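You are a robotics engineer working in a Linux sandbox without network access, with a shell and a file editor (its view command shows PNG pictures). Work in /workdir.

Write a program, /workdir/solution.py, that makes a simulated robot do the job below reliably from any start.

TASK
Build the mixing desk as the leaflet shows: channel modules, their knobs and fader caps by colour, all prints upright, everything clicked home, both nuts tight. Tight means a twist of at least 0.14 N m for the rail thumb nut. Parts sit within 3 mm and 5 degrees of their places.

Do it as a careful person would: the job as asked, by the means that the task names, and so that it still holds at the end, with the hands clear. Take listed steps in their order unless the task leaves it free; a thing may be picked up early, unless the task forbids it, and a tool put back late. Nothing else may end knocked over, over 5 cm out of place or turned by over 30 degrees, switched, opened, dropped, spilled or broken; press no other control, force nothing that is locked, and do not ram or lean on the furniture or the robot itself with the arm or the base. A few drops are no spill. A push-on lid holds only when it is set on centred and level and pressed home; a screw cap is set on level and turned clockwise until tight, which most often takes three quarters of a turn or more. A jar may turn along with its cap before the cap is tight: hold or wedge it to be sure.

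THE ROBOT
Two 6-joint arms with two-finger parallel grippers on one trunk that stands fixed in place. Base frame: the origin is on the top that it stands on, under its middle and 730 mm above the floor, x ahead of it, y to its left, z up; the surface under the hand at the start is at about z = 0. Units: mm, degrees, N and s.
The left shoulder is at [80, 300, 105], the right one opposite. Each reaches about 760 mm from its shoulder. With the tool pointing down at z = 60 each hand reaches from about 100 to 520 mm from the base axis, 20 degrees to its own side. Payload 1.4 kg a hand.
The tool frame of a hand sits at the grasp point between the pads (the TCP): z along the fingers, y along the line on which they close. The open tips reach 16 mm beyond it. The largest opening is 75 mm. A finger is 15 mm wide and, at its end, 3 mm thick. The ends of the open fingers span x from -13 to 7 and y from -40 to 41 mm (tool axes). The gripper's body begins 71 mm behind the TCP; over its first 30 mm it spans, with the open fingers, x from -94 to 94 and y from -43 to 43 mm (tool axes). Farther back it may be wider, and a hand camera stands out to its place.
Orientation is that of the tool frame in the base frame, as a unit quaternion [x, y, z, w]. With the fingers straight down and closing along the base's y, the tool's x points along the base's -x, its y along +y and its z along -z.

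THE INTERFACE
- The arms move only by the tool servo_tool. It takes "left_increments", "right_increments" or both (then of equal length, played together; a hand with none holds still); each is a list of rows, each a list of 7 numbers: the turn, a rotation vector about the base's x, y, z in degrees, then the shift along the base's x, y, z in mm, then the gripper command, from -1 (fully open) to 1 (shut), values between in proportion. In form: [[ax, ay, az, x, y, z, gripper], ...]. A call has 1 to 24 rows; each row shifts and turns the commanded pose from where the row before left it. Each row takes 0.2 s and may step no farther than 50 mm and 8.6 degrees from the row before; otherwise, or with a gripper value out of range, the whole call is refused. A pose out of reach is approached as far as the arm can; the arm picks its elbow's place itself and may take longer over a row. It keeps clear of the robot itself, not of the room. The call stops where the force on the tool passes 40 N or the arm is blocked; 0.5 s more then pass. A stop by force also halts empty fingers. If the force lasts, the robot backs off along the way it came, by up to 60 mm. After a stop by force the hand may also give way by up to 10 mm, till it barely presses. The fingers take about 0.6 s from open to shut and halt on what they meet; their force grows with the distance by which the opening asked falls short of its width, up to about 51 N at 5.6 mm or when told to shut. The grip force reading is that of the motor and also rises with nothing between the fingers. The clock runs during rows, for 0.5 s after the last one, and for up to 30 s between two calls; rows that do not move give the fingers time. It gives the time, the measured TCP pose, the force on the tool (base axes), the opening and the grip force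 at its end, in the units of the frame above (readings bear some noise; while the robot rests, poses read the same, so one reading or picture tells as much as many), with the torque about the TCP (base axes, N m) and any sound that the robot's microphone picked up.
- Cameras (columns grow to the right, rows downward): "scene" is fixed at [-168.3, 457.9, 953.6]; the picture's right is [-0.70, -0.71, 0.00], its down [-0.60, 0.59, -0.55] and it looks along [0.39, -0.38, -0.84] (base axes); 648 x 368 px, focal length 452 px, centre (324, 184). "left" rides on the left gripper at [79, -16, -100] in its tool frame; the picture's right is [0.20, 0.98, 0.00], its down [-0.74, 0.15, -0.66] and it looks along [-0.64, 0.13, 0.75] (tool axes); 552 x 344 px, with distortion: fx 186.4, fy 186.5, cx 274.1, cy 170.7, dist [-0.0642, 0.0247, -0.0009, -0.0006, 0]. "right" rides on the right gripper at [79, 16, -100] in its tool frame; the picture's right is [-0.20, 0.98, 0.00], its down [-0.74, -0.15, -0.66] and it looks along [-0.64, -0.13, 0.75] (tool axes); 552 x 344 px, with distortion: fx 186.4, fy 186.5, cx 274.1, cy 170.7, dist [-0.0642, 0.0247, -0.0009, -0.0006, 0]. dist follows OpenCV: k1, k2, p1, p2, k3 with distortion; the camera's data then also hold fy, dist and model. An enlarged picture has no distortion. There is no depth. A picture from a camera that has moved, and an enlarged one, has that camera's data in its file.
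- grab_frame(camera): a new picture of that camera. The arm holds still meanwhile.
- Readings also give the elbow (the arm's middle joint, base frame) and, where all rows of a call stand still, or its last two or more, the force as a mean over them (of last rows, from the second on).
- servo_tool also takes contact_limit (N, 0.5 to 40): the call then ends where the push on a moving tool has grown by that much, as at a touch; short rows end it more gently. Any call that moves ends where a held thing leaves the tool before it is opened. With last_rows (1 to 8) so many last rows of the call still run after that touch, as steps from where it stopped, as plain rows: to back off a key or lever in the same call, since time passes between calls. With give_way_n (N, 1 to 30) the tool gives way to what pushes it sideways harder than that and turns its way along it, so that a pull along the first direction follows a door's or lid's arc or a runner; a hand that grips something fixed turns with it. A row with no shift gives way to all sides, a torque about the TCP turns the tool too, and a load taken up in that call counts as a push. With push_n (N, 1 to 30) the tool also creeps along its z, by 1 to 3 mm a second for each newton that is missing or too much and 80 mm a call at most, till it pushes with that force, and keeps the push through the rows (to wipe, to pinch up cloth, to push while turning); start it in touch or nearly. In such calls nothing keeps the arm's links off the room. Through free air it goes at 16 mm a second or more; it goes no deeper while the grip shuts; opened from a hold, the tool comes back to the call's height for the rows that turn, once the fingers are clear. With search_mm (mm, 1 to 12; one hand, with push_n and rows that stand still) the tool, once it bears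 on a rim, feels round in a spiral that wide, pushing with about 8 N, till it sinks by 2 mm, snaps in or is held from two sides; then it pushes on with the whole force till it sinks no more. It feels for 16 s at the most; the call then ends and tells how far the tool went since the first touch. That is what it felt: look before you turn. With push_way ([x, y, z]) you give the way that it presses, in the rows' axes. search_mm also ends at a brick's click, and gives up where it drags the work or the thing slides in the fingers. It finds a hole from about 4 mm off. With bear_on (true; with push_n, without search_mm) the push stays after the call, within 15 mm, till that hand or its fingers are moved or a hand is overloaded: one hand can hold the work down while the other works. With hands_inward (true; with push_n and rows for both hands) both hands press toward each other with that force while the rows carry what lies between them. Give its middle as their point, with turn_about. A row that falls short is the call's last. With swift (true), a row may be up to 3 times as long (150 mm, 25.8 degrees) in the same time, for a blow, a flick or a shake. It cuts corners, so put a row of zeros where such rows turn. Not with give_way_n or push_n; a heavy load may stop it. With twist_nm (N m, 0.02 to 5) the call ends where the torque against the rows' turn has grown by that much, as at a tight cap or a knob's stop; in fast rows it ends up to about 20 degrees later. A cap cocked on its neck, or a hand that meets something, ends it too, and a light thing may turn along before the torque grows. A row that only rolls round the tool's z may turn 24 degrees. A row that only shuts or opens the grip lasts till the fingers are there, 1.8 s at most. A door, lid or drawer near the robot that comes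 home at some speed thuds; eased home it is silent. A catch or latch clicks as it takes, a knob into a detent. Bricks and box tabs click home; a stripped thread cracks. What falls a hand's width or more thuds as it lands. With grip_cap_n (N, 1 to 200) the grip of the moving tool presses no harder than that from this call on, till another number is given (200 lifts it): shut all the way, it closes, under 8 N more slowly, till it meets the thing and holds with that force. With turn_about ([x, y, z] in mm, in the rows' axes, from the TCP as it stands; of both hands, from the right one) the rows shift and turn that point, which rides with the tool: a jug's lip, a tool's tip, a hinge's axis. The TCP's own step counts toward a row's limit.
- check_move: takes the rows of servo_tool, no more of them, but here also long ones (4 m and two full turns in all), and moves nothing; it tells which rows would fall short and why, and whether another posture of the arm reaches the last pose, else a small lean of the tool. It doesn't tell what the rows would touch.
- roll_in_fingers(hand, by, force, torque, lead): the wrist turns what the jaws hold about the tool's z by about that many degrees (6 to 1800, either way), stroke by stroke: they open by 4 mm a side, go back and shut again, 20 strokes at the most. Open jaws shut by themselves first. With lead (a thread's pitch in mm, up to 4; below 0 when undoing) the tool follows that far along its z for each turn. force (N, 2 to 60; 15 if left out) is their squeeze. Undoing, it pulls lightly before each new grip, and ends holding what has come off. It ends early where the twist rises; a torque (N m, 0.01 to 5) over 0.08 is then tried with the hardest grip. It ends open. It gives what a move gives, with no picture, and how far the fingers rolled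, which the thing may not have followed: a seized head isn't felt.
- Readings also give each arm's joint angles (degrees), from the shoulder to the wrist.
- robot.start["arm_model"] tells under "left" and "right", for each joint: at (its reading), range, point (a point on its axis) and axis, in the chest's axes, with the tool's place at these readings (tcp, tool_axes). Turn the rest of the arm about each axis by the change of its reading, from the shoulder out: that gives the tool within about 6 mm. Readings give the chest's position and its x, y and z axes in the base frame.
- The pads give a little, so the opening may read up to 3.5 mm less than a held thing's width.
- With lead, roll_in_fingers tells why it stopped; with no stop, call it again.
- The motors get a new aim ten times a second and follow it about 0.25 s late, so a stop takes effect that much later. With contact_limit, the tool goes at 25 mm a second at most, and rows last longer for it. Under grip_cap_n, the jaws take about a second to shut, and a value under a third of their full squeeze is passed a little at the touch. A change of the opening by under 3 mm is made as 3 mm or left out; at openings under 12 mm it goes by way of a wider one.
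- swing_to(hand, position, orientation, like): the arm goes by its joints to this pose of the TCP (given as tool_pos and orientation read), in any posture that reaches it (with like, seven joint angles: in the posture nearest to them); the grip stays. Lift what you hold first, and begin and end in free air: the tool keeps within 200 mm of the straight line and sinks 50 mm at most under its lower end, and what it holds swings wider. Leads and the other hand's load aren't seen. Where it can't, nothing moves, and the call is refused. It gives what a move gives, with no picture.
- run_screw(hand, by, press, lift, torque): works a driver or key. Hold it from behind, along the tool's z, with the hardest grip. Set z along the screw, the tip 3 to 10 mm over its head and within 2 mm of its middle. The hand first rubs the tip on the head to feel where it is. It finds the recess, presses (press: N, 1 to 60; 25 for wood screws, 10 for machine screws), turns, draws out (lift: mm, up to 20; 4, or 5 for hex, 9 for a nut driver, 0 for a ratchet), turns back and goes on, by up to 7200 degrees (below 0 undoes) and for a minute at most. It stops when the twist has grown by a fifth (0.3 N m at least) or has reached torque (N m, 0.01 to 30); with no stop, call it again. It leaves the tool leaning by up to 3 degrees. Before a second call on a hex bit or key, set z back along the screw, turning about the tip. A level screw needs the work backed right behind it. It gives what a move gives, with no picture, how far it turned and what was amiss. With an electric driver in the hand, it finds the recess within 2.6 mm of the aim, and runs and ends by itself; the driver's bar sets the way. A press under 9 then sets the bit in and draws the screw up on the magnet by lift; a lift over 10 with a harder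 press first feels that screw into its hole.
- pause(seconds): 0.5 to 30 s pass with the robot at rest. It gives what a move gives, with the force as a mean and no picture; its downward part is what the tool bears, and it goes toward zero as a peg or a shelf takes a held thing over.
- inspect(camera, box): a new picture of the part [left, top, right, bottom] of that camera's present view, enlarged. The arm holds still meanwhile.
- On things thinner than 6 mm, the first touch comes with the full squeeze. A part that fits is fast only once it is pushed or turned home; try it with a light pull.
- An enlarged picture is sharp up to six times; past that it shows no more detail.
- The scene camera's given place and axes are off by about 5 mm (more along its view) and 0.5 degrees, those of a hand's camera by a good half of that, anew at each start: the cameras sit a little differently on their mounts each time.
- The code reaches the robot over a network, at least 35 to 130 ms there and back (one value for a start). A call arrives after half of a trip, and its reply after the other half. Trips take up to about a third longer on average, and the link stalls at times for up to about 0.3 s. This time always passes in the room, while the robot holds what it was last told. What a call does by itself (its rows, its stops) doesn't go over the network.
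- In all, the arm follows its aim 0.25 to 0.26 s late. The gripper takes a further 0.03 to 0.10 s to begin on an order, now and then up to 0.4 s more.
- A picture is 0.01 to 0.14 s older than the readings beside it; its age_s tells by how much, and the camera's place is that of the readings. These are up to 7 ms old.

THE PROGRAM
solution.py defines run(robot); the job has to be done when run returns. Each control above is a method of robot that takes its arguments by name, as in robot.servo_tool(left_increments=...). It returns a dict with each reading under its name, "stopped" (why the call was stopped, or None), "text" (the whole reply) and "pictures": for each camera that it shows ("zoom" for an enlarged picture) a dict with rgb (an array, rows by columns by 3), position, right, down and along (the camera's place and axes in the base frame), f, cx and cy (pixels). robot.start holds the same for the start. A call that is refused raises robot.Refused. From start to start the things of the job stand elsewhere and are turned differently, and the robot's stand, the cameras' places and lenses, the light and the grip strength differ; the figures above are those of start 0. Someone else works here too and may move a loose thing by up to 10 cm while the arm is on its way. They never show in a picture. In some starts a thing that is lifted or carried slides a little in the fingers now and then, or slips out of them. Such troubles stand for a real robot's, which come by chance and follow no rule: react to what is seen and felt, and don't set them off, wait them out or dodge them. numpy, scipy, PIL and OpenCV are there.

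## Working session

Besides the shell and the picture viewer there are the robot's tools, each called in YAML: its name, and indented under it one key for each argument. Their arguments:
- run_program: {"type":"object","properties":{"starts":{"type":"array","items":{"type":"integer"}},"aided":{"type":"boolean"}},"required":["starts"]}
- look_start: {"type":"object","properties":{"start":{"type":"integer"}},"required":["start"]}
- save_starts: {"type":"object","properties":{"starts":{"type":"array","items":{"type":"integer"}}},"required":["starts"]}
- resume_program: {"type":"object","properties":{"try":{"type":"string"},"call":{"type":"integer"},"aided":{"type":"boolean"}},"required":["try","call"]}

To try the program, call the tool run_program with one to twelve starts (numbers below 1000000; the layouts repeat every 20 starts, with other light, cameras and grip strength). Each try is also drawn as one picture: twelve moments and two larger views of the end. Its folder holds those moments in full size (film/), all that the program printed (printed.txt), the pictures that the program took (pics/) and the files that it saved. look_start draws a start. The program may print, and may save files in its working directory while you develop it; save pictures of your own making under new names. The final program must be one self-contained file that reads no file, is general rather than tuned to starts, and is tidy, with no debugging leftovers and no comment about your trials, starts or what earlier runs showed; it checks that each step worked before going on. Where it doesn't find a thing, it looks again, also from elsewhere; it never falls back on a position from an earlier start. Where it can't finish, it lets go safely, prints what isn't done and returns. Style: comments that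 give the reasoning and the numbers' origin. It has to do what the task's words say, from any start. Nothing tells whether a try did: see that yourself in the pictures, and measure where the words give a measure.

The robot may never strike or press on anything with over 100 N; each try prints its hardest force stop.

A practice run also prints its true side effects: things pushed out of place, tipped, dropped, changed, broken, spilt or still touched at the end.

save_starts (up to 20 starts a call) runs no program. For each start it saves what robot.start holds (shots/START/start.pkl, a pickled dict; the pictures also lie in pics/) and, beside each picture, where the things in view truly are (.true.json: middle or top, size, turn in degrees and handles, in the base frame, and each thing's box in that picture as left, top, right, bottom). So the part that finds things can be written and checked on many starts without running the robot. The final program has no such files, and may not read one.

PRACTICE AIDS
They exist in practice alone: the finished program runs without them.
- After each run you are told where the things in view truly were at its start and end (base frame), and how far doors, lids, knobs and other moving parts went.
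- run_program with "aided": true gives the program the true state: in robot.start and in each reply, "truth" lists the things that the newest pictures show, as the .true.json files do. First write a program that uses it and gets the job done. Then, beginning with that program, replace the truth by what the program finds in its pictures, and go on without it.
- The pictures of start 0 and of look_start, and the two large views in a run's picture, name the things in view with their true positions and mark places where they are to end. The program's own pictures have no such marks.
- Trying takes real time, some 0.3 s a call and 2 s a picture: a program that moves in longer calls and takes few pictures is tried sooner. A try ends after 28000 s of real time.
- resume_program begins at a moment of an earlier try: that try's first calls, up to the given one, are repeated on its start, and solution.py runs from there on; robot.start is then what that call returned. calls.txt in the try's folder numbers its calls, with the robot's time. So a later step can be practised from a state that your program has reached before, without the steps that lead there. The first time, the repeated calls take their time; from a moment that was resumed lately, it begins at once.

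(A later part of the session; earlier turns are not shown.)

```bash
cd /workdir; cat dev/tracer.py; cat src/70_job.py
```

```text
"""dev layer: log what the job does"""
from hook import *
def wrap(cls,name,after=None,before=None):
    f=getattr(cls,name)
    def g(s,*a,**k):
        if before: before(s,*a,**k)
        r=f(s,*a,**k)
        if after: after(s,r,*a,**k)
        return r
    setattr(cls,name,g)
def tilt(T): return round(float(angle_between(T[:3,2],Z)),1)
def htilt(T): return None if T is None else round(float(angle_between(T[:3,2],-Z)))
r1=lambda x:np.round(x,1)
wrap(Part,'study',lambda s,r,v,f:log('study',s.name,getattr(v,'n',0),r,r1(s.middle),'tilt',tilt(s.T),'ev',s.evidence.round()))
wrap(Planner,'choose',lambda s,r,p,w:log('choose',p.name,r.arm.name,'cost',r1(r.cost),'lean',htilt(r.tool),'w',r1(r.width),'hold',r1(place(inv(p.T)@r.tool)),htilt(inv(p.T)@r.tool)))
def _fl(s,r,p,v):
    c=apply(s.held,p.shape.centre);s._v=v
    log('  load',v.n,f'f{v.focal[0]:.0f} {r[0].score:.2f} {r[0].length:.0f}',r1(step_of(r[0].T@inv(s.held),c)),f'| {r[1].score:.2f} {r[1].length:.0f}',r1(step_of(r[1].T@inv(s.held),c)) if r[1].score>r[0].score+.05 else '',s.arm.opening)
    pickle.dump(('load',v.n,p.name,s.held,s.doubt,s.arm.tool),LOADS);LOADS.flush()
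LOADS=open('loads.pkl','ab')
wrap(Job,'fit_load',_fl)
_lal=Job.look_at_load
def lal(s,p):
    h=s.held;_lal(s,p);st=step_of(s.held@inv(h),apply(h,p.shape.centre))
    if norm(st[3:])>2.5 or norm(st[:3])>6: log('  SLID',p.name,r1(st),'up',r1(s.arm.tool[2,:3]))
Job.look_at_load=lal
wrap(Job,'look_at_desk',lambda s,r,a,v:log('  desk',v.n,f'{r.score:.2f} {r.length:.0f}',r1(step_of(r.T,place(a.tool)))))
TRUE={'battery':'plug-in battery pack','meter':'level meter module','phones knob':'headphone level knob','aerial':'stub aerial','rail':'module clamp rail'}
def true_name(p): return TRUE.get(p.name) or p.name.replace(' knob',' channel knob').replace(' module',' channel module')
START=int(os.getcwd().split('start')[-1]) if 'start' in os.getcwd() else 0
def _loc(s,T,p):
    tr=[t for t in getattr(s._v,'truth',None) or [] if t['name']==true_name(p)];err=''
    if tr:
        mid=(p.shape.corners.min(0)+p.shape.corners.max(0))/2
        err='err '+str(r1(apply(T,mid)-apply(inv(desk_true(START)),tr[0]['centre'])))+f" t{tr[0]['tilt']}"
    log('  at',r1(place(T)-place(p.seat)),'tilt',r1(swing(Z,T[:3,2])[:2]),'yaw %.1f'%((rotvec(T@inv(p.seat))[2]+90)%180-90) if len(p.feet)>1 else '','F',s.arm.force.round(),err)
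wrap(Job,'locate',_loc)
def rows(name):
    f=getattr(Job,name)
    def g(s,*a,**k):
        rows=[];arm=s.arm;play=arm.play;t0=place(arm.tool)
        def p(*a,**k): play(*a,**k);rows.append(f'{(place(arm.tool)-t0)[2]:.1f}:{arm.force[2]:.0f}')
        arm.play=p
        try: f(s,*a,**k)
        finally:
            del arm.play
            if rows: log('  '+name,s.clicked,*rows,'side',r1(place(arm.tool)-t0)[:2],'F',arm.force[:2].round())
    setattr(Job,name,g)
for name in ('touch','press','draw_out'): rows(name)
_cd=Bench.check_desk
def cd(s):
    d=s.desk;_cd(s);log('CHECK desk',r1(step_of(s.desk@inv(d),place(d))))
Bench.check_desk=cd
wrap(Job,'seat',before=lambda s,p,t:log('SEAT',p.name,'lean',htilt(t),'q',s.arm.joints(t).round()))
wrap(Job,'seat',lambda s,r,p,t:p.push and log('HOME',p.name,'click'))
wrap(Job,'put_down',before=lambda s,p,t:log('PUT',p.name,'lean',htilt(t),'at',r1(place(t@s.held)),'tilt',tilt(t@s.held)))
wrap(Job,'find_on_desk',lambda s,r,a,p:log('  on desk',p.name,f'{r.score:.2f}',r1(place(r.T)-place(p.seat)),'tilt',tilt(r.T)))
wrap(Job,'near_seat',lambda s,r,a,p,*k:log('HOME',p.name,r))
wrap(Job,'stroke',lambda s,r,p:log('STROKE',r[0].name,len(r[1]),'lean',htilt(r[1][0])))
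wrap(Job,'wind',lambda s,r,a,p:log('  wind',r,'step',np.argmin(norm(p-a.q)),len(p),'T',a.torque[2],'F',r1(a.force),'open',a.opening))
_ti=Job.tighten
def ti(s,p):
    _ti(s,p)
    if p.name=='right nut' and RECHECK:
        l=[x for x in s.parts if x.name=='left nut'][0];log('RECHECK');
        with contextlib.suppress(Setback): _ti(s,l)
        l.done=l.seated=True
RECHECK=True
Job.tighten=ti
def _go(s,p,w):
    s.arms[0].play([s.arms[0].aim],rest=0);snapshot(s,p.name)
wrap(Job,'fit_part',before=_go)
def _print(*a): log('PRINT',*a);print(*[str(x)[:110] for x in a])
core.print=_print
def snapshot(job,tag):
    d=dict(n=Proxy.n,arms=[{k:v for k,v in a.__dict__.items() if k not in('robot',)} for a in job.arms],parts=[{k:getattr(p,k) for k in('T','doubt','evidence','seated','done','last_seen','bearings','layovers','seat','likely')} for p in job.parts],
           job={k:getattr(job,k) for k in('width','doubt','held','clicks','lifted','desk')},arm=job.arm and job.arm.name)
    os.makedirs('s',exist_ok=True);pickle.dump(d,open(f's/{Proxy.n:04d}.pkl','wb'));log('snapshot',Proxy.n,tag)
def restore(robot,path):
    d=pickle.load(open(path,'rb'));start=robot.start
    class Rb: Refused=robot.Refused
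    Rb.start=pickle.load(open(f"/workdir/shots/{int(path.split('start')[1].split('/')[0])%20}/start.pkl",'rb'))
    job=Job(Rb);px=Proxy(robot);Proxy.n=d['n']
    for a,x in zip(job.arms,d['arms']): a.__dict__.update(x);a.robot=px
    for p,x in zip(job.parts,d['parts']): p.__dict__.update(x)
    job.__dict__.update(d['job']);job.arm=d['arm'] and job.arms[d['arm']=='right'];job.furnish();return job

wrap(Scout,'survey',before=lambda s,w,c,*a:log('SURVEY',len(w),w[0].name,r1(c)))
wrap(Scout,'clashes',lambda s,r,p:r and log('clash',p.name))
class Cap_(BaseException): pass
def trial(robot,cap=5000,goes=8,job=None):
    """whole job, but parts that keep failing are skipped and the real time is capped"""
    def check(s,*a,**k):
        if time.time()-T0>cap and not s.arm: raise Cap_()
    wrap(Bench,'go',before=check);wrap(Job,'fit_part',before=check)
    whole=Job.assemble;core.GOES=goes
    def assemble(s):
        while True:
            try: return whole(s)
            except Setback as e:
                p=[p for p in s.parts if not p.done][0];_print('SKIP',p.name);p.done=True
                for o in s.parts:
                    if isinstance(p,Module) and o.tone==p.tone or isinstance(p,Rail) and isinstance(o,Nut): o.done=True
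    Job.assemble=assemble
    try: core.run(Proxy(robot)) if job is None else job.assemble()
    except Cap_: _print('TIME CAP')


# --------------------------------------------------------------------------
# Picking, fitting and putting down
# --------------------------------------------------------------------------

# How far a part may sit off its expected place in the fingers (tool axes): as it is
# taken, and once that has been seen.
SNUG, FIRM = leeway((1, 2, 1), (1, 0.8, 1)), leeway(0.3, 0.15)
# The joints' friction shows as up to 5 N, so TOUCH is a sure sign of contact. PROBE
# gets a part past the chamfer of its hole. PULL is well short of the desk's weight.
TOUCH, PROBE, PULL = 6.5, 12.0, 12.0
# A part is lined up this far above its seat's rim.
HOVER = 3.0
# How often a part is set on before it is put down and taken anew.
TRIES = 8
# The twist (N m) to give a nut. The job asks for 0.14, friction adds up to 0.1 to the
# reading, and the fingers would slip at 0.5. It grows by 0.04 in a step of a stroke.
WRENCH, STROKE_STEP = 0.3, 12
# How often a part is taken up before the job is given up.
GOES = 20


def likeliest(misses):
    """How far off its place in the pictures a hole most likely is, given where it is not.

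    The pictures err by about 0.8 mm, and a hole catches what comes within 1.2 mm.
    """
    holes = 0.8 * CHANCE[:, :2]

    def caught(points):
        return np.exp(-(norm(holes[:, None] - points) / 1.2) ** 2)

    odds = np.prod(1 - 0.9 * caught(np.reshape(misses, (-1, 2))), axis=1)
    return holes[(odds @ caught(holes)).argmax()]


class Job(Planner):
    """Builds the desk. While a part is held, self.arm is the arm that holds it."""

    def __init__(self, robot):
        super().__init__(robot, kit())
        self.arm = self.width = self.held = self.doubt = self.clicks = self.lifted = None

    def pick(self, part, whim):
        """Look at the part from just above, since it may have been moved, and take it."""
        for _ in range(3):
            plan, before = self.choose(part, whim), part.T
            arm, tool = plan.arm, plan.tool
            arm.span = open_for(plan.width + plan.room)
            self.go(arm, arm.joints(backed(tool, way_out(part, inv(before) @ tool))))
            if not self.inspect(arm, part):
                raise Setback("it is no longer where it was")
            step = step_of(part.T @ inv(before), part.middle)
            if norm(step[:3]) < 6 and norm(step[3:]) < 9:
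                break
        else:
            raise Setback("its place stays unclear")
        tool = part.T @ inv(before) @ tool
        self.reach(arm, tool, way_out(part, inv(part.T) @ tool))
        # The fingers will push the part to their middle and turn it square to them.
        taken = inv(arm.tool) @ part.T
        self.held = plan.skew @ at(0, place(inv(tool) @ part.T)[1] - place(taken)[1], 0) @ taken
        self.arm, self.width, self.clicks, self.lifted = arm, plan.width, arm.clicks, False
        self.doubt = (SNUG * (3 if plan.room else 1)) ** 2
        arm.grip(0)
        self.check_grip()
        self.lifted = True
        arm.lower(-part.lift)
        self.look_at_load(part)
        return plan.direct

    def reach(self, arm, tool, distance):
        """Come in along the fingers, lined up before their tips pass the part."""
        arm.settle(backed(tool, distance - 3), 2.0)
        arm.glide(tool)
        arm.settle(tool, 1.2)

    def check_grip(self):
        # The pads give, so that the opening reads up to 3.5 mm less than the width.
        if not -4 < self.arm.opening - self.width < 2.5:
            raise Setback("it is not between the fingers as it should be")

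    def fit_load(self, part, view):
        """Fits of the held part: about where it was in the fingers, and as if it had slid.

        A picture cannot tell a slide along its line of sight from a small part's blur,
        so slides are taken to go mostly downwards, and to stay between the pads.
        """
        self.check_grip()
        tool, aside = self.arm.tool, part.shape.radius / 10
        axes, down = np.kron(np.eye(2), tool[:3, :3]), np.r_[0, 0, 0, tool[2, :3] * (4, 0, 4)]
        sliding = leeway((2, 10, 2), (aside, 0.8, aside)) ** 2 + np.outer(down, down)
        fits = [fit([(part.shape, tool @ self.held)], view, axes @ np.linalg.cholesky(doubt))
                for doubt in (self.doubt + FIRM ** 2, sliding)]
        return [found._replace(T=inv(tool) @ found.T, covariance=axes.T @ found.covariance @ axes)
                for found in fits]

    def look_at_load(self, part):
        """See from close by how the part sits in the fingers."""
        arm = self.arm
        view = arm.look(self.things(but=part), apply(arm.tool @ self.held, part.shape.centre),
                        part.shape.radius + 15)
        firm, slid = self.fit_load(part, view)
        found = slid if slid.score > firm.score + 0.1 and merit(slid) > merit(firm) else firm
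        if found.score < part.least_score - 0.15:
            raise Setback("it is not to be seen between the fingers")
        self.held, self.doubt = found.T, found.covariance
        arm.load = balls(apply(self.held, part.skin[::3]), 2)

    def look_at_desk(self, arm, view):
        """Fit the desk. Where it shows poorly, the calibration has to do."""
        near, far = (self.fit_desk(view, spread) for spread in (arm.spread(), leeway(1.5, 5)))
        desk = far if far.score > max(near.score + 0.05, 0.6) else near
        if desk.score > 0.4:
            return desk
        # Chance alone meets up to a third of the edges.
        if desk.score < 0.33 and desk.length > 600:
            raise Setback("the desk is not where it was")
        return desk._replace(T=HERE, information=np.zeros((6, 6)))

    def locate(self, part):
        """Where the held part is on the desk. The picture that shows the desk is too coarse
        for a knob or cap over its own colour, so it is only asked whether the part has slid."""
        arm = self.arm
        view = arm.look([], apply(arm.tool @ self.held, part.shape.centre), 75)
        firm, slid = self.fit_load(part, view)
        if firm.score < max(slid.score - 0.08, part.least_score - 0.15):
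            self.look_at_load(part)
        part.T = arm.tool @ self.held
        arm.anchor(view, self.look_at_desk(arm, view))
        return arm.tool @ self.held

    def set_on(self, part, seat):
        """Line the part up above a seat by pictures, then move it just past the rim.

        Each move errs by about 0.6 mm and the seats forgive about 1.4 mm, so
        there is no use in lining up more finely than to a millimetre.
        """
        above = at(0, 0, part.entry + HOVER) @ seat
        for round_ in range(8):
            T = self.locate(part)
            off = apply(T, part.feet) - apply(above, part.feet)
            if (norm(off[:, :2]).max() < 0.9 + 0.05 * round_ and abs(off[:, 2] - 1).max() < 3
                    and angle_between(T[:3, 2], Z) < 1.5):
                break
            self.arm.glide(above @ inv(self.held), gain=0.9)
        self.arm.glide(at(0, 0, -HOVER - 2) @ above @ inv(self.held), gain=0.9)

    @property
    def clicked(self):
        return self.arm.clicks > self.clicks

    def touch(self, limit=TOUCH):
        """Go down in short steps till the part pushes back."""
        for _ in range(50):
            if self.clicked or self.arm.force[2] > limit:
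                break
            self.arm.lower(min(1.5 + (limit - self.arm.force[2]) / 4, 5))

    def press(self, part, limit):
        """Press straight down over its feet, harder step by step, till it clicks. Friction
        may swallow a good deal of the force asked for, so it is the reading that counts."""
        asked = max(self.arm.force[2], TOUCH)
        while not self.clicked and self.arm.force[2] < limit - 1.5 and asked < 1.5 * limit + 6:
            asked += np.clip(limit + 1 - self.arm.force[2], 2.5, 5)
            self.arm.bear(asked, apply(self.held, part.feet).mean(0))

    def draw_out(self, by):
        """Lift the part off or out of its seat, without pulling the desk along."""
        arm, goal = self.arm, at(0, 0, by) @ self.arm.tool
        arm.relax()
        for _ in range(int(by / 3) + 3):
            left = place(goal)[2] - place(arm.tool)[2]
            if left < 1.5:
                break
            arm.lower(-min(left, 6))
            if arm.force[2] < -PULL:
                arm.relax()
                raise Setback("it is stuck")

    def touched(self, rise, part):
        """A rim of known height shows the part to be so much higher than it seemed. That tells
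        its distance from the camera, which the pictures leave in doubt."""
        step, self.doubt = heighten(self.doubt + FIRM ** 2, self.arm.tool[2, :3], rise, 0.6)
        self.held = nudge(step, apply(self.held, part.shape.centre)) @ self.held

    def insert(self, part, seat):
        """Feel the part into its seat; a push fit is then pushed on till it clicks."""
        rim, misses, jams = place(seat)[2] + part.entry, [], 0
        while len(misses) < TRIES and jams < 2:
            self.set_on(part, at(likeliest(misses), 0) @ seat)
            self.touch()
            self.press(part, min(PROBE, part.push))
            if self.clicked:
                return
            T = self.locate(part)
            misses.append((place(T) - place(seat))[:2])
            depth = rim - place(T)[2]
            # On the rim it may seem up to 4 mm deep, by its chamfer and the picture's error.
            if depth > min(0.4 * (part.entry - part.thread), 4.5):
                self.press(part, part.push)
                if self.clicked or not part.push:
                    return
            if depth < 0.55 * part.entry:
                self.touched(depth, part)
            else:
                jams += 1
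            self.draw_out(rim + HOVER + 2 - place(self.arm.tool @ self.held)[2])
        raise Setback("it does not go in")

    def let_go(self, part):
        """Open and draw back along the fingers."""
        arm, part.T = self.arm, self.arm.tool @ self.held
        self.arm, arm.load = None, arm.load[:0]
        arm.grip(open_for(self.width))
        arm.glide(backed(arm.tool, way_out(part, inv(self.held))))

    def find_on_desk(self, arm, part):
        """Fit a part that should be in its seat, against the desk in the same picture."""
        view = arm.look([], part.middle, 75)
        desk = self.look_at_desk(arm, view)
        others = [(shape, desk.T @ T) for shape, T in self.things(but=part)]
        found = fit([(part.shape, desk.T @ part.T)], view.behind(others), leeway(2, 1.5))
        arm.anchor(view, desk)
        return found._replace(T=inv(desk.T) @ found.T)

    def near_seat(self, arm, part, rise=0):
        """Whether a picture shows it in its seat, or up to a rise above, as well as the job asks."""
        found = self.find_on_desk(arm, part)
        off = apply(found.T, part.shape.centre) - apply(part.seat, part.shape.centre)
        return (found.score > part.least_score - 0.15 and norm(off[:2]) < 2.5
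                and -3 < off[2] < 2 + rise and angle_between(found.T[:3, 2], Z) < 5)

    def seat(self, part, tool):
        arm, seat = self.arm, part.seat @ inv(part.goal) @ tool @ self.held
        self.go(arm, arm.joints(at(0, 0, part.lift - 3) @ tool), but=part)
        try:
            self.insert(part, seat)
        finally:
            # Only the click tells that a push fit is home; no picture is fine enough.
            part.seated = part.done = bool(part.push) and self.clicked
        arm.relax()
        self.let_go(part)
        part.T = at(0, 0, part.thread) @ seat
        if not (part.done or self.near_seat(arm, part, part.thread)):
            raise Setback("it does not sit in its seat")
        part.seated, part.done = True, not part.thread

    def put_down(self, part, tool):
        arm = self.arm
        self.go(arm, arm.joints(at(0, 0, part.lift) @ tool), but=part)
        arm.glide(at(0, 0, 2) @ tool)
        self.touch(TOUCH - 2)
        arm.relax()
        arm.lower(-1)
        self.let_go(part)
        part.forget(nearby=True)
        part.layovers += 1

    def carry(self, part, direct, whim=0):
        """Take the held part to its seat, or to a place where it can be held better."""
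        arm, hold = self.arm, inv(self.held)
        cost, tools = self.seating(arm, self.room(arm, but=part), part,
                                   Holds(hold[None], np.array([self.width]), None), reserve=0)
        if not (direct and np.isfinite(cost[0])):
            detour = self.layover(arm, part, hold, self.width, *self.outlook(part, 0))
            if detour.cost < cost[0] + whim:
                return self.put_down(part, detour.tool)
        if not np.isfinite(cost[0] + whim):
            raise Setback("there is no place to take it to")
        self.seat(part, tools[0])

    # The nuts

    def stroke(self, part):
        """The arm and the tool's poses for the longest easy clockwise turn of a nut."""
        holds = part.holds.T[part.holds.cost == 0]
        # Held at this height, the pads are on the knurl all the way down the thread.
        tools = at(0, 0, 2.5) @ part.seat @ turn(Z, np.arange(0, -360, -STROKE_STEP)) @ holds[:, None]
        offers = []
        for arm in self.arms:
            cost = self.posture_cost(arm, tools)
            able = np.isfinite(cost)
            cost[able] += self.crowding(arm, self.room(arm, but=part), tools[able],
                                        np.full(able.sum(), part.holds.width[0]))
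            way_in = self.posture_cost(arm, backed(tools, BACK))
            for hold, first in np.argwhere(np.isfinite(way_in)):
                run = np.roll(np.arange(cost.shape[1]), -first)
                run = run[:np.argmin(np.r_[cost[hold, run] < 4, False])]
                if len(run) > 3:
                    offers.append((len(run) - 2 * cost[hold, run].mean(), arm, tools[hold, run]))
        if not offers:
            raise Setback("no hand can turn it")
        return max(offers, key=lambda offer: offer[0])[1:]

    def wind(self, arm, path):
        """Turn through joint angles; from where the twist rises go on in short steps, reading
        it at rest. Returns whether it has reached WRENCH."""
        with contextlib.suppress(Setback):
            arm.play(path, swift=True, twist_nm=0.15)
        left = path[np.argmin(norm(path - arm.q)) + 1:]
        for q in left:
            if arm.torque[2] > WRENCH or norm(arm.force) > 20:
                break
            arm.play([q], rest=3, swift=True)
        return arm.torque[2] > WRENCH

    def tighten(self, part):
        """Run a nut down its thread stroke by stroke, till it is tight on the rail."""
        arm, tools = self.stroke(part)
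        opening = open_for(part.holds.width[0])
        arm.span = opening
        self.go(arm, arm.joints(backed(tools[0], BACK)))
        if not self.near_seat(arm, part, part.thread):
            part.seated = False
            raise Setback("it is not on its stud")
        self.reach(arm, tools[0], BACK)
        # Sinking by more than the pitch gives a light push, so that the thread takes.
        sunk = tools.copy()
        sunk[:, 2, 3] -= np.linspace(1, 2.5, len(tools))
        forth, back = arm.joints(sunk), arm.joints(tools[::-1])
        # The stop on twist goes by the first row's turn, which must not be a stray one.
        arm.play(back[-1:])
        tight = False
        # The thread is some seven turns long.
        for _ in range(10 * 360 // (STROKE_STEP * (len(tools) - 1))):
            arm.grip(0)
            tight = arm.opening > 15 and self.wind(arm, forth)
            arm.grip(opening)
            arm.play(back[np.argmin(norm(back - arm.q)):], swift=True)
            if tight:
                break
        arm.glide(backed(tools[0], BACK))
        part.T = part.seat if tight else part.T
        part.done = tight and self.near_seat(arm, part)
        if not part.done:
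            raise Setback("it does not come tight on the rail")

    # The whole job

    def rescue(self, part):
        """Get rid of what is held without dropping it: on a free spot if the arm can get
        there, else where it is."""
        arm = self.arm
        if arm.opening > 4 and self.lifted and not part.seated:
            with contextlib.suppress(Setback):
                self.draw_out(place(part.goal)[2] + part.lift - place(arm.tool @ self.held)[2])
                return self.carry(part, False, np.inf)
        stranded = self.arm and arm.opening > 4 and not part.seated
        with contextlib.suppress(Setback):
            if stranded:
                self.touch(TOUCH - 2)
        with contextlib.suppress(Setback):
            if self.arm:
                arm.relax()
                self.let_go(part)
        self.arm, arm.load = None, arm.load[:0]
        if stranded:
            part.suppose(part.T)
        elif not part.seated:
            part.forget()

    def recover(self, part):
        """After a setback: empty the hand, draw it back, and look whether the desk is still
        in its place."""
        if self.arm:
            self.rescue(part)
        elif not part.seated:
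            part.forget(nearby=True)
        for arm in self.arms:
            if not self.parked(arm) and place(arm.tool)[2] < 60:
                with contextlib.suppress(Setback):
                    arm.grip(max(arm.span, arm.opening + 6))
                    arm.glide(backed(arm.tool, 20))
        self.check_desk()

    def fit_part(self, part, whim):
        """One go at a part."""
        if not part.seated:
            self.find(part)
            if whim:
                # What seems to be in the way may have been moved, or misread.
                for near in [p for p in self.parts if p.T is not None and not p.seated
                             and norm(p.middle - part.middle) < 80]:
                    self.confirm(near, 1)
                self.find(part)
            self.carry(part, self.pick(part, whim))
        if part.seated and not part.done:
            self.tighten(part)

    def build(self):
        self.find_desk()
        for arm in self.arms:
            self.calibrate(arm)
        self.survey(self.parts, np.zeros(3), (300, 600), SEARCHES[:2])
        self.assemble()

    def assemble(self):
        for part in self.parts:
            setbacks = 0
            for _ in range(GOES):
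                if part.done:
                    break
                try:
                    self.fit_part(part, 0.7 * max(setbacks - 1, 0))
                except Setback as why:
                    print(f"{part.name}: {why}")
                    setbacks += 1
                    self.recover(part)
            if not part.done:
                raise Setback(f"the {part.name} could not be fitted")
            self.furnish()


def run(robot):
    job = Job(robot)
    try:
        job.build()
    except Setback as why:
        print(f"Giving up: {why}")
    for arm in job.arms:
        with contextlib.suppress(Setback):
            job.park(arm)
    left = [part.name for part in job.parts if not part.done]
    print(f"Not done: {', '.join(left)}" if left else "The desk is built.")
```

run_program:
  starts: [100,101,102,105,107,110,112,114,115,116,117,119]

```text
start 100: the program crashed; ended at 89 s after 47 calls; force stops 0; side effects: none; picture: runs/029_start100/film.png
truly, at the start (base frame, mm): module clamp rail middle [138.0, -37.0, 10.0], turned -60.0 degrees; red channel module middle [429.0, 346.0, 34.0], turned -90.0 degrees; red channel knob middle [289.0, -183.0, 19.0], turned 35.0 degrees; green channel module middle [429.0, 407.0, 34.0], turned -90.0 degrees; yellow channel module middle [429.0, 224.0, 34.0], turned -90.0 degrees; green channel knob middle [198.0, -160.0, 9.0], turned -89.0 degrees; green fader cap middle [275.0, 325.0, 18.0], turned 24.0 degrees; yellow fader cap middle [293.0, 407.0, 18.0], turned -95.0 degrees; blue channel module middle [429.0, 285.0, 34.0], turned -90.0 degrees; blue channel knob middle [234.0, -235.0, 19.0], turned 102.0 degrees; blue fader cap middle [317.0, 365.0, 18.0], turned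 115.0 degrees; yellow channel knob middle [244.0, -344.0, 9.0], turned -7.0 degrees; rail thumb nut middle [408.0, -210.0, 18.0], turned 174.0 degrees; rail thumb nut middle [433.0, -258.0, 18.0], turned -13.0 degrees; level meter module middle [483.0, -183.0, 29.0], turned -90.0 degrees; plug-in battery pack middle [464.0, -342.0, 24.0], turned 83.0 degrees
truly, at the end (base frame, mm): module clamp rail middle [138.0, -37.0, 10.0], turned -60.0 degrees; red channel module middle [429.0, 346.0, 34.0], turned -90.0 degrees; red channel knob middle [289.0, -183.0, 19.0], turned 35.0 degrees; red fader cap middle [242.0, 269.0, 18.0], turned -93.0 degrees; green channel module middle [429.0, 407.0, 34.0], turned -90.0 degrees; yellow channel module middle [429.0, 224.0, 34.0], turned -90.0 degrees; green channel knob middle [198.0, -160.0, 9.0], turned -89.0 degrees; green fader cap middle [275.0, 325.0, 18.0], turned 24.0 degrees; yellow fader cap middle [293.0, 407.0, 18.0], turned -95.0 degrees; blue channel module middle [429.0, 285.0, 34.0], turned -90.0 degrees; blue channel knob middle [234.0, -235.0, 19.0], turned 102.0 degrees; blue fader cap middle [317.0, 365.0, 18.0], turned 115.0 degrees; yellow channel knob middle [244.0, -344.0, 9.0], turned -7.0 degrees; rail thumb nut middle [408.0, -210.0, 18.0], turned 174.0 degrees; rail thumb nut middle [433.0, -258.0, 18.0], turned -13.0 degrees; level meter module middle [483.0, -183.0, 29.0], turned -90.0 degrees
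Traceback (most recent call last):
  File "solution.py", line 3, in run
    def run(robot): trial(robot)
                    ~~~~~^^^^^^^
  File "/workdir/dev/tracer.py", line 105, in trial
    try: core.run(Proxy(robot)) if job is None else job.assemble()
         ~~~~~~~~^^^^^^^^^^^^^^
  File "/workdir/src/70_job.py", line 419, in run
    job.build()
    ~~~~~~~~~^^
  File "/workdir/src/70_job.py", line 396, in build
    self.survey(self.parts, np.zeros(3), (300, 600), SEARCHES[:2])
    ~~~~~~~~~~~^^^^^^^^^^^^^^^^^^^^^^^^^^^^^^^^^^^^^^^^^^^^^^^^^^^
  File "/workdir/dev/tracer.py", line 7, in g
    r=f(s,*a,**k)
  File "/workdir/src/55_blobs.py", line 172, in survey
    self.identify(arm, view, thorough)
    ~~~~~~~~~~~~~^^^^^^^^^^^^^^^^^^^^^
  File "/workdir/src/55_blobs.py", line 140, in identify
    part, found = recognise(picture, blob, short, self.floor, thorough)
                  ~~~~~~~~~^^^^^^^^^^^^^^^^^^^^^^^^^^^^^^^^^^^^^^^^^^^^
  File "/workdir/src/55_blobs.py", line 101, in recognise
    best = best_fit(part, view, guesses(part, blob, view, floor, stage(part)))
                                                                 ~~~~~^^^^^^
  File "/workdir/src/55_blobs.py", line 97, in <lambda>
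    lambda part: leaning * bool(blob.tone or thorough) * (part.shape.radius < 44))
                 ~~~~~~~~~~~~~~~~~~~~~~~~~~~~~~~~~~~~~~^~~~~~~~~~~~~~~~~~~~~~~~~~
TypeError: can't multiply sequence by non-int of type 'numpy.bool'

start 101: the program crashed; ended at 97 s after 49 calls; force stops 0; side effects: none; picture: runs/029_start101/film.png
truly, at the start (base frame, mm): module clamp rail middle [145.0, -44.0, 10.0], turned -80.0 degrees; red channel module middle [429.0, 246.0, 34.0], turned -90.0 degrees; red fader cap middle [199.0, 68.0, 14.0], turned -101.0 degrees; green channel module middle [429.0, 307.0, 34.0], turned -90.0 degrees; yellow channel module middle [429.0, 124.0, 34.0], turned -90.0 degrees; green channel knob middle [239.0, -225.0, 19.0], turned 147.0 degrees; green fader cap middle [198.0, 205.0, 14.0], turned 124.0 degrees; yellow fader cap middle [237.0, 294.0, 18.0], turned 124.0 degrees; blue channel module middle [429.0, 185.0, 34.0], turned -90.0 degrees; blue channel knob middle [273.0, -360.0, 19.0], turned -90.0 degrees; blue fader cap middle [254.0, 230.0, 18.0], turned 15.0 degrees; yellow channel knob middle [268.0, -391.0, 19.0], turned 6.0 degrees; rail thumb nut middle [403.0, -275.0, 18.0], turned -90.0 degrees; rail thumb nut middle [403.0, -335.0, 18.0], turned -90.0 degrees; level meter module middle [521.0, -320.0, 27.0], turned 66.0 degrees; plug-in battery pack middle [212.0, -416.0, 29.0], turned 112.0 degrees
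truly, at the end (base frame, mm): module clamp rail middle [145.0, -44.0, 10.0], turned -80.0 degrees; red channel module middle [429.0, 246.0, 34.0], turned -90.0 degrees; red channel knob middle [228.0, -273.0, 19.0], turned 116.0 degrees; red fader cap middle [199.0, 68.0, 14.0], turned -101.0 degrees; green channel module middle [429.0, 307.0, 34.0], turned -90.0 degrees; yellow channel module middle [429.0, 124.0, 34.0], turned -90.0 degrees; green channel knob middle [239.0, -225.0, 19.0], turned 147.0 degrees; green fader cap middle [198.0, 205.0, 14.0], turned 124.0 degrees; yellow fader cap middle [237.0, 294.0, 18.0], turned 124.0 degrees; blue channel module middle [429.0, 185.0, 34.0], turned -90.0 degrees; blue channel knob middle [273.0, -360.0, 19.0], turned -90.0 degrees; blue fader cap middle [254.0, 230.0, 18.0], turned 15.0 degrees; yellow channel knob middle [268.0, -391.0, 19.0], turned 6.0 degrees; rail thumb nut middle [403.0, -275.0, 18.0], turned -90.0 degrees; rail thumb nut middle [403.0, -335.0, 18.0], turned -90.0 degrees; level meter module middle [521.0, -320.0, 27.0], turned 66.0 degrees
Traceback (most recent call last):
  File "solution.py", line 3, in run
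    def run(robot): trial(robot)
                    ~~~~~^^^^^^^
  File "/workdir/dev/tracer.py", line 105, in trial
    try: core.run(Proxy(robot)) if job is None else job.assemble()
         ~~~~~~~~^^^^^^^^^^^^^^
  File "/workdir/src/70_job.py", line 419, in run
    job.build()
    ~~~~~~~~~^^
  File "/workdir/src/70_job.py", line 396, in build
    self.survey(self.parts, np.zeros(3), (300, 600), SEARCHES[:2])
    ~~~~~~~~~~~^^^^^^^^^^^^^^^^^^^^^^^^^^^^^^^^^^^^^^^^^^^^^^^^^^^
  File "/workdir/dev/tracer.py", line 7, in g
    r=f(s,*a,**k)
  File "/workdir/src/55_blobs.py", line 172, in survey
    self.identify(arm, view, thorough)
    ~~~~~~~~~~~~~^^^^^^^^^^^^^^^^^^^^^
  File "/workdir/src/55_blobs.py", line 140, in identify
    part, found = recognise(picture, blob, short, self.floor, thorough)
                  ~~~~~~~~~^^^^^^^^^^^^^^^^^^^^^^^^^^^^^^^^^^^^^^^^^^^^
  File "/workdir/src/55_blobs.py", line 101, in recognise
    best = best_fit(part, view, guesses(part, blob, view, floor, stage(part)))
                                                                 ~~~~~^^^^^^
  File "/workdir/src/55_blobs.py", line 97, in <lambda>
    lambda part: leaning * bool(blob.tone or thorough) * (part.shape.radius < 44))
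                 ~~~~~~~~~~~~~~~~~~~~~~~~~~~~~~~~~~~~~~^~~~~~~~~~~~~~~~~~~~~~~~~~
TypeError: can't multiply sequence by non-int of type 'numpy.bool'

start 102: the program crashed; ended at 91 s after 50 calls; force stops 0; side effects: none; picture: runs/029_start102/film.png
truly, at the start (base frame, mm): module clamp rail middle [139.0, -117.0, 10.0], turned 104.0 degrees; red channel module middle [429.0, 246.0, 34.0], turned -90.0 degrees; red fader cap middle [231.0, 37.0, 18.0], turned 164.0 degrees; green channel module middle [429.0, 307.0, 34.0], turned -90.0 degrees; yellow channel module middle [429.0, 124.0, 34.0], turned -90.0 degrees; green fader cap middle [187.0, 160.0, 8.0], turned -177.0 degrees; blue channel module middle [429.0, 185.0, 34.0], turned -90.0 degrees; blue fader cap middle [248.0, 208.0, 18.0], turned 47.0 degrees; rail thumb nut middle [403.0, -275.0, 18.0], turned -90.0 degrees; rail thumb nut middle [430.0, -328.0, 18.0], turned 130.0 degrees; level meter module middle [483.0, -283.0, 29.0], turned -90.0 degrees; plug-in battery pack middle [380.0, -340.0, 29.0], turned 89.0 degrees; stub aerial middle [403.0, -395.0, 59.0], turned -90.0 degrees; headphone level knob middle [353.0, -263.0, 19.0], turned 92.0 degrees; large master knob middle [324.0, -376.0, 20.0], turned -123.0 degrees; mixing desk case middle [378.0, -75.0, 50.0], turned -90.0 degrees
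truly, at the end (base frame, mm): module clamp rail middle [139.0, -117.0, 10.0], turned 104.0 degrees; red channel module middle [429.0, 246.0, 34.0], turned -90.0 degrees; red channel knob middle [195.0, -301.0, 9.0], turned 89.0 degrees; red fader cap middle [231.0, 37.0, 18.0], turned 164.0 degrees; green channel module middle [429.0, 307.0, 34.0], turned -90.0 degrees; yellow channel module middle [429.0, 124.0, 34.0], turned -90.0 degrees; green channel knob middle [233.0, -232.0, 19.0], turned 2.0 degrees; green fader cap middle [187.0, 160.0, 8.0], turned -177.0 degrees; yellow fader cap middle [267.0, 354.0, 8.0], turned 171.0 degrees; blue channel module middle [429.0, 185.0, 34.0], turned -90.0 degrees; blue channel knob middle [273.0, -360.0, 19.0], turned -90.0 degrees; blue fader cap middle [248.0, 208.0, 18.0], turned 47.0 degrees; yellow channel knob middle [222.0, -402.0, 19.0], turned 175.0 degrees; rail thumb nut middle [403.0, -275.0, 18.0], turned -90.0 degrees; rail thumb nut middle [430.0, -328.0, 18.0], turned 130.0 degrees; level meter module middle [483.0, -283.0, 29.0], turned -90.0 degrees
Traceback (most recent call last):
  File "solution.py", line 3, in run
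    def run(robot): trial(robot)
                    ~~~~~^^^^^^^
  File "/workdir/dev/tracer.py", line 105, in trial
    try: core.run(Proxy(robot)) if job is None else job.assemble()
         ~~~~~~~~^^^^^^^^^^^^^^
  File "/workdir/src/70_job.py", line 419, in run
    job.build()
    ~~~~~~~~~^^
  File "/workdir/src/70_job.py", line 396, in build
    self.survey(self.parts, np.zeros(3), (300, 600), SEARCHES[:2])
    ~~~~~~~~~~~^^^^^^^^^^^^^^^^^^^^^^^^^^^^^^^^^^^^^^^^^^^^^^^^^^^
  File "/workdir/dev/tracer.py", line 7, in g
    r=f(s,*a,**k)
  File "/workdir/src/55_blobs.py", line 172, in survey
    self.identify(arm, view, thorough)
    ~~~~~~~~~~~~~^^^^^^^^^^^^^^^^^^^^^
  File "/workdir/src/55_blobs.py", line 136, in identify
    part, found = recognise(view, blob, [p for p in parts if p.long], self.floor, thorough)
                  ~~~~~~~~~^^^^^^^^^^^^^^^^^^^^^^^^^^^^^^^^^^^^^^^^^^^^^^^^^^^^^^^^^^^^^^^^
  File "/workdir/src/55_blobs.py", line 101, in recognise
    best = best_fit(part, view, guesses(part, blob, view, floor, stage(part)))
                                                                 ~~~~~^^^^^^
  File "/workdir/src/55_blobs.py", line 97, in <lambda>
    lambda part: leaning * bool(blob.tone or thorough) * (part.shape.radius < 44))
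                 ~~~~~~~~~~~~~~~~~~~~~~~~~~~~~~~~~~~~~~^~~~~~~~~~~~~~~~~~~~~~~~~~
TypeError: can't multiply sequence by non-int of type 'numpy.bool'

start 105: the program crashed; ended at 87 s after 47 calls; force stops 0; side effects: none; picture: runs/029_start105/film.png
truly, at the start (base frame, mm): module clamp rail middle [169.0, 7.0, 16.0], turned 58.0 degrees; red channel module middle [429.0, 346.0, 34.0], turned -90.0 degrees; red channel knob middle [266.0, -191.0, 19.0], turned -59.0 degrees; red fader cap middle [210.0, 202.0, 18.0], turned 55.0 degrees; green channel module middle [429.0, 407.0, 34.0], turned -90.0 degrees; yellow channel module middle [429.0, 224.0, 34.0], turned -90.0 degrees; green channel knob middle [196.0, -113.0, 9.0], turned 46.0 degrees; green fader cap middle [215.0, 300.0, 18.0], turned -166.0 degrees; yellow fader cap middle [199.0, 419.0, 14.0], turned -127.0 degrees; blue channel module middle [429.0, 285.0, 34.0], turned -90.0 degrees; blue channel knob middle [295.0, -260.0, 19.0], turned 99.0 degrees; yellow channel knob middle [295.0, -303.0, 19.0], turned 83.0 degrees; rail thumb nut middle [416.0, -157.0, 18.0], turned -133.0 degrees; rail thumb nut middle [383.0, -250.0, 18.0], turned 156.0 degrees; level meter module middle [483.0, -183.0, 29.0], turned -90.0 degrees; plug-in battery pack middle [538.0, -280.0, 27.0], turned 67.0 degrees
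truly, at the end (base frame, mm): module clamp rail middle [169.0, 7.0, 16.0], turned 58.0 degrees; red channel module middle [429.0, 346.0, 34.0], turned -90.0 degrees; red channel knob middle [266.0, -191.0, 19.0], turned -59.0 degrees; red fader cap middle [210.0, 202.0, 18.0], turned 55.0 degrees; green channel module middle [429.0, 407.0, 34.0], turned -90.0 degrees; yellow channel module middle [429.0, 224.0, 34.0], turned -90.0 degrees; green channel knob middle [196.0, -113.0, 9.0], turned 46.0 degrees; green fader cap middle [215.0, 300.0, 18.0], turned -166.0 degrees; yellow fader cap middle [199.0, 419.0, 14.0], turned -127.0 degrees; blue channel module middle [429.0, 285.0, 34.0], turned -90.0 degrees; blue channel knob middle [295.0, -260.0, 19.0], turned 99.0 degrees; blue fader cap middle [185.0, 360.0, 8.0], turned 45.0 degrees; yellow channel knob middle [295.0, -303.0, 19.0], turned 83.0 degrees; rail thumb nut middle [416.0, -157.0, 18.0], turned -133.0 degrees; rail thumb nut middle [383.0, -250.0, 18.0], turned 156.0 degrees; level meter module middle [483.0, -183.0, 29.0], turned -90.0 degrees
Traceback (most recent call last):
  File "solution.py", line 3, in run
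    def run(robot): trial(robot)
                    ~~~~~^^^^^^^
  File "/workdir/dev/tracer.py", line 105, in trial
    try: core.run(Proxy(robot)) if job is None else job.assemble()
         ~~~~~~~~^^^^^^^^^^^^^^
  File "/workdir/src/70_job.py", line 419, in run
    job.build()
    ~~~~~~~~~^^
  File "/workdir/src/70_job.py", line 396, in build
    self.survey(self.parts, np.zeros(3), (300, 600), SEARCHES[:2])
    ~~~~~~~~~~~^^^^^^^^^^^^^^^^^^^^^^^^^^^^^^^^^^^^^^^^^^^^^^^^^^^
  File "/workdir/dev/tracer.py", line 7, in g
    r=f(s,*a,**k)
  File "/workdir/src/55_blobs.py", line 172, in survey
    self.identify(arm, view, thorough)
    ~~~~~~~~~~~~~^^^^^^^^^^^^^^^^^^^^^
  File "/workdir/src/55_blobs.py", line 136, in identify
    part, found = recognise(view, blob, [p for p in parts if p.long], self.floor, thorough)
                  ~~~~~~~~~^^^^^^^^^^^^^^^^^^^^^^^^^^^^^^^^^^^^^^^^^^^^^^^^^^^^^^^^^^^^^^^^
  File "/workdir/src/55_blobs.py", line 101, in recognise
    best = best_fit(part, view, guesses(part, blob, view, floor, stage(part)))
                                                                 ~~~~~^^^^^^
  File "/workdir/src/55_blobs.py", line 97, in <lambda>
    lambda part: leaning * bool(blob.tone or thorough) * (part.shape.radius < 44))
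                 ~~~~~~~~~~~~~~~~~~~~~~~~~~~~~~~~~~~~~~^~~~~~~~~~~~~~~~~~~~~~~~~~
TypeError: can't multiply sequence by non-int of type 'numpy.bool'

start 107: the program crashed; ended at 87 s after 46 calls; force stops 0; side effects: none; picture: runs/029_start107/film.png
truly, at the start (base frame, mm): module clamp rail middle [129.0, 89.0, 17.0], turned -122.0 degrees; red channel module middle [379.0, 396.0, 34.0], turned -90.0 degrees; red channel knob middle [161.0, -160.0, 19.0], turned 45.0 degrees; red fader cap middle [148.0, 211.0, 14.0], turned -75.0 degrees; green channel module middle [379.0, 457.0, 34.0], turned -90.0 degrees; yellow channel module middle [379.0, 274.0, 34.0], turned -90.0 degrees; green channel knob middle [142.0, -71.0, 9.0], turned -89.0 degrees; green fader cap middle [265.0, 314.0, 18.0], turned 37.0 degrees; yellow fader cap middle [244.0, 488.0, 14.0], turned -26.0 degrees; blue channel module middle [379.0, 335.0, 34.0], turned -90.0 degrees; blue channel knob middle [215.0, -178.0, 19.0], turned -142.0 degrees; yellow channel knob middle [165.0, -257.0, 19.0], turned -20.0 degrees; rail thumb nut middle [395.0, -122.0, 18.0], turned 128.0 degrees; rail thumb nut middle [388.0, -164.0, 18.0], turned 160.0 degrees; level meter module middle [477.0, -148.0, 25.0], turned 173.0 degrees; plug-in battery pack middle [500.0, -264.0, 29.0], turned -127.0 degrees
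truly, at the end (base frame, mm): module clamp rail middle [129.0, 89.0, 17.0], turned -122.0 degrees; red channel module middle [379.0, 396.0, 34.0], turned -90.0 degrees; red channel knob middle [161.0, -160.0, 19.0], turned 45.0 degrees; red fader cap middle [148.0, 211.0, 14.0], turned -75.0 degrees; green channel module middle [379.0, 457.0, 34.0], turned -90.0 degrees; yellow channel module middle [379.0, 274.0, 34.0], turned -90.0 degrees; green channel knob middle [142.0, -71.0, 9.0], turned -89.0 degrees; green fader cap middle [265.0, 314.0, 18.0], turned 37.0 degrees; blue channel module middle [379.0, 335.0, 34.0], turned -90.0 degrees; blue channel knob middle [215.0, -178.0, 19.0], turned -142.0 degrees; blue fader cap middle [213.0, 404.0, 18.0], turned 34.0 degrees; yellow channel knob middle [165.0, -257.0, 19.0], turned -20.0 degrees; level meter module middle [477.0, -148.0, 25.0], turned 173.0 degrees; plug-in battery pack middle [500.0, -264.0, 29.0], turned -127.0 degrees; stub aerial middle [353.0, -245.0, 59.0], turned -90.0 degrees; headphone level knob middle [288.0, -135.0, 19.0], turned -90.0 degrees
Traceback (most recent call last):
  File "solution.py", line 3, in run
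    def run(robot): trial(robot)
                    ~~~~~^^^^^^^
  File "/workdir/dev/tracer.py", line 105, in trial
    try: core.run(Proxy(robot)) if job is None else job.assemble()
         ~~~~~~~~^^^^^^^^^^^^^^
  File "/workdir/src/70_job.py", line 419, in run
    job.build()
    ~~~~~~~~~^^
  File "/workdir/src/70_job.py", line 396, in build
    self.survey(self.parts, np.zeros(3), (300, 600), SEARCHES[:2])
    ~~~~~~~~~~~^^^^^^^^^^^^^^^^^^^^^^^^^^^^^^^^^^^^^^^^^^^^^^^^^^^
  File "/workdir/dev/tracer.py", line 7, in g
    r=f(s,*a,**k)
  File "/workdir/src/55_blobs.py", line 172, in survey
    self.identify(arm, view, thorough)
    ~~~~~~~~~~~~~^^^^^^^^^^^^^^^^^^^^^
  File "/workdir/src/55_blobs.py", line 140, in identify
    part, found = recognise(picture, blob, short, self.floor, thorough)
                  ~~~~~~~~~^^^^^^^^^^^^^^^^^^^^^^^^^^^^^^^^^^^^^^^^^^^^
  File "/workdir/src/55_blobs.py", line 101, in recognise
    best = best_fit(part, view, guesses(part, blob, view, floor, stage(part)))
                                                                 ~~~~~^^^^^^
  File "/workdir/src/55_blobs.py", line 97, in <lambda>
    lambda part: leaning * bool(blob.tone or thorough) * (part.shape.radius < 44))
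                 ~~~~~~~~~~~~~~~~~~~~~~~~~~~~~~~~~~~~~~^~~~~~~~~~~~~~~~~~~~~~~~~~
TypeError: can't multiply sequence by non-int of type 'numpy.bool'

start 110: the program crashed; ended at 93 s after 49 calls; force stops 0; side effects: none; picture: runs/029_start110/film.png
truly, at the start (base frame, mm): module clamp rail middle [152.0, -71.0, 10.0], turned -93.0 degrees; red channel module middle [429.0, 146.0, 34.0], turned -90.0 degrees; red channel knob middle [216.0, -436.0, 19.0], turned -135.0 degrees; red fader cap middle [261.0, 17.0, 18.0], turned 21.0 degrees; green channel module middle [416.0, 225.0, 32.0], turned -66.0 degrees; yellow channel module middle [429.0, 24.0, 34.0], turned -90.0 degrees; green channel knob middle [210.0, -388.0, 19.0], turned -79.0 degrees; green fader cap middle [227.0, 56.0, 18.0], turned -5.0 degrees; yellow fader cap middle [246.0, 198.0, 18.0], turned -165.0 degrees; blue channel module middle [429.0, 85.0, 34.0], turned -90.0 degrees; blue channel knob middle [273.0, -460.0, 19.0], turned -90.0 degrees; blue fader cap middle [200.0, 135.0, 15.0], turned -114.0 degrees; yellow channel knob middle [217.0, -520.0, 19.0], turned 133.0 degrees; rail thumb nut middle [400.0, -364.0, 18.0], turned -2.0 degrees; rail thumb nut middle [402.0, -422.0, 18.0], turned 32.0 degrees; level meter module middle [471.0, -384.0, 29.0], turned 52.0 degrees
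truly, at the end (base frame, mm): module clamp rail middle [152.0, -71.0, 10.0], turned -93.0 degrees; red channel module middle [429.0, 146.0, 34.0], turned -90.0 degrees; red channel knob middle [216.0, -436.0, 19.0], turned -135.0 degrees; red fader cap middle [261.0, 17.0, 18.0], turned 21.0 degrees; green channel module middle [416.0, 225.0, 32.0], turned -66.0 degrees; yellow channel module middle [429.0, 24.0, 34.0], turned -90.0 degrees; green channel knob middle [210.0, -388.0, 19.0], turned -79.0 degrees; green fader cap middle [227.0, 56.0, 18.0], turned -5.0 degrees; yellow fader cap middle [246.0, 198.0, 18.0], turned -165.0 degrees; blue channel module middle [429.0, 85.0, 34.0], turned -90.0 degrees; blue channel knob middle [273.0, -460.0, 19.0], turned -90.0 degrees; blue fader cap middle [200.0, 135.0, 15.0], turned -114.0 degrees; yellow channel knob middle [217.0, -520.0, 19.0], turned 133.0 degrees; rail thumb nut middle [402.0, -422.0, 18.0], turned 32.0 degrees; level meter module middle [471.0, -384.0, 29.0], turned 52.0 degrees; plug-in battery pack middle [571.0, -509.0, 29.0], turned -144.0 degrees
Traceback (most recent call last):
  File "solution.py", line 3, in run
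    def run(robot): trial(robot)
                    ~~~~~^^^^^^^
  File "/workdir/dev/tracer.py", line 105, in trial
    try: core.run(Proxy(robot)) if job is None else job.assemble()
         ~~~~~~~~^^^^^^^^^^^^^^
  File "/workdir/src/70_job.py", line 419, in run
    job.build()
    ~~~~~~~~~^^
  File "/workdir/src/70_job.py", line 396, in build
    self.survey(self.parts, np.zeros(3), (300, 600), SEARCHES[:2])
    ~~~~~~~~~~~^^^^^^^^^^^^^^^^^^^^^^^^^^^^^^^^^^^^^^^^^^^^^^^^^^^
  File "/workdir/dev/tracer.py", line 7, in g
    r=f(s,*a,**k)
  File "/workdir/src/55_blobs.py", line 172, in survey
    self.identify(arm, view, thorough)
    ~~~~~~~~~~~~~^^^^^^^^^^^^^^^^^^^^^
  File "/workdir/src/55_blobs.py", line 136, in identify
    part, found = recognise(view, blob, [p for p in parts if p.long], self.floor, thorough)
                  ~~~~~~~~~^^^^^^^^^^^^^^^^^^^^^^^^^^^^^^^^^^^^^^^^^^^^^^^^^^^^^^^^^^^^^^^^
  File "/workdir/src/55_blobs.py", line 101, in recognise
    best = best_fit(part, view, guesses(part, blob, view, floor, stage(part)))
                                                                 ~~~~~^^^^^^
  File "/workdir/src/55_blobs.py", line 97, in <lambda>
    lambda part: leaning * bool(blob.tone or thorough) * (part.shape.radius < 44))
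                 ~~~~~~~~~~~~~~~~~~~~~~~~~~~~~~~~~~~~~~^~~~~~~~~~~~~~~~~~~~~~~~~~
TypeError: can't multiply sequence by non-int of type 'numpy.bool'

start 112: the program crashed; ended at 85 s after 46 calls; force stops 0; side effects: none; picture: runs/029_start112/film.png
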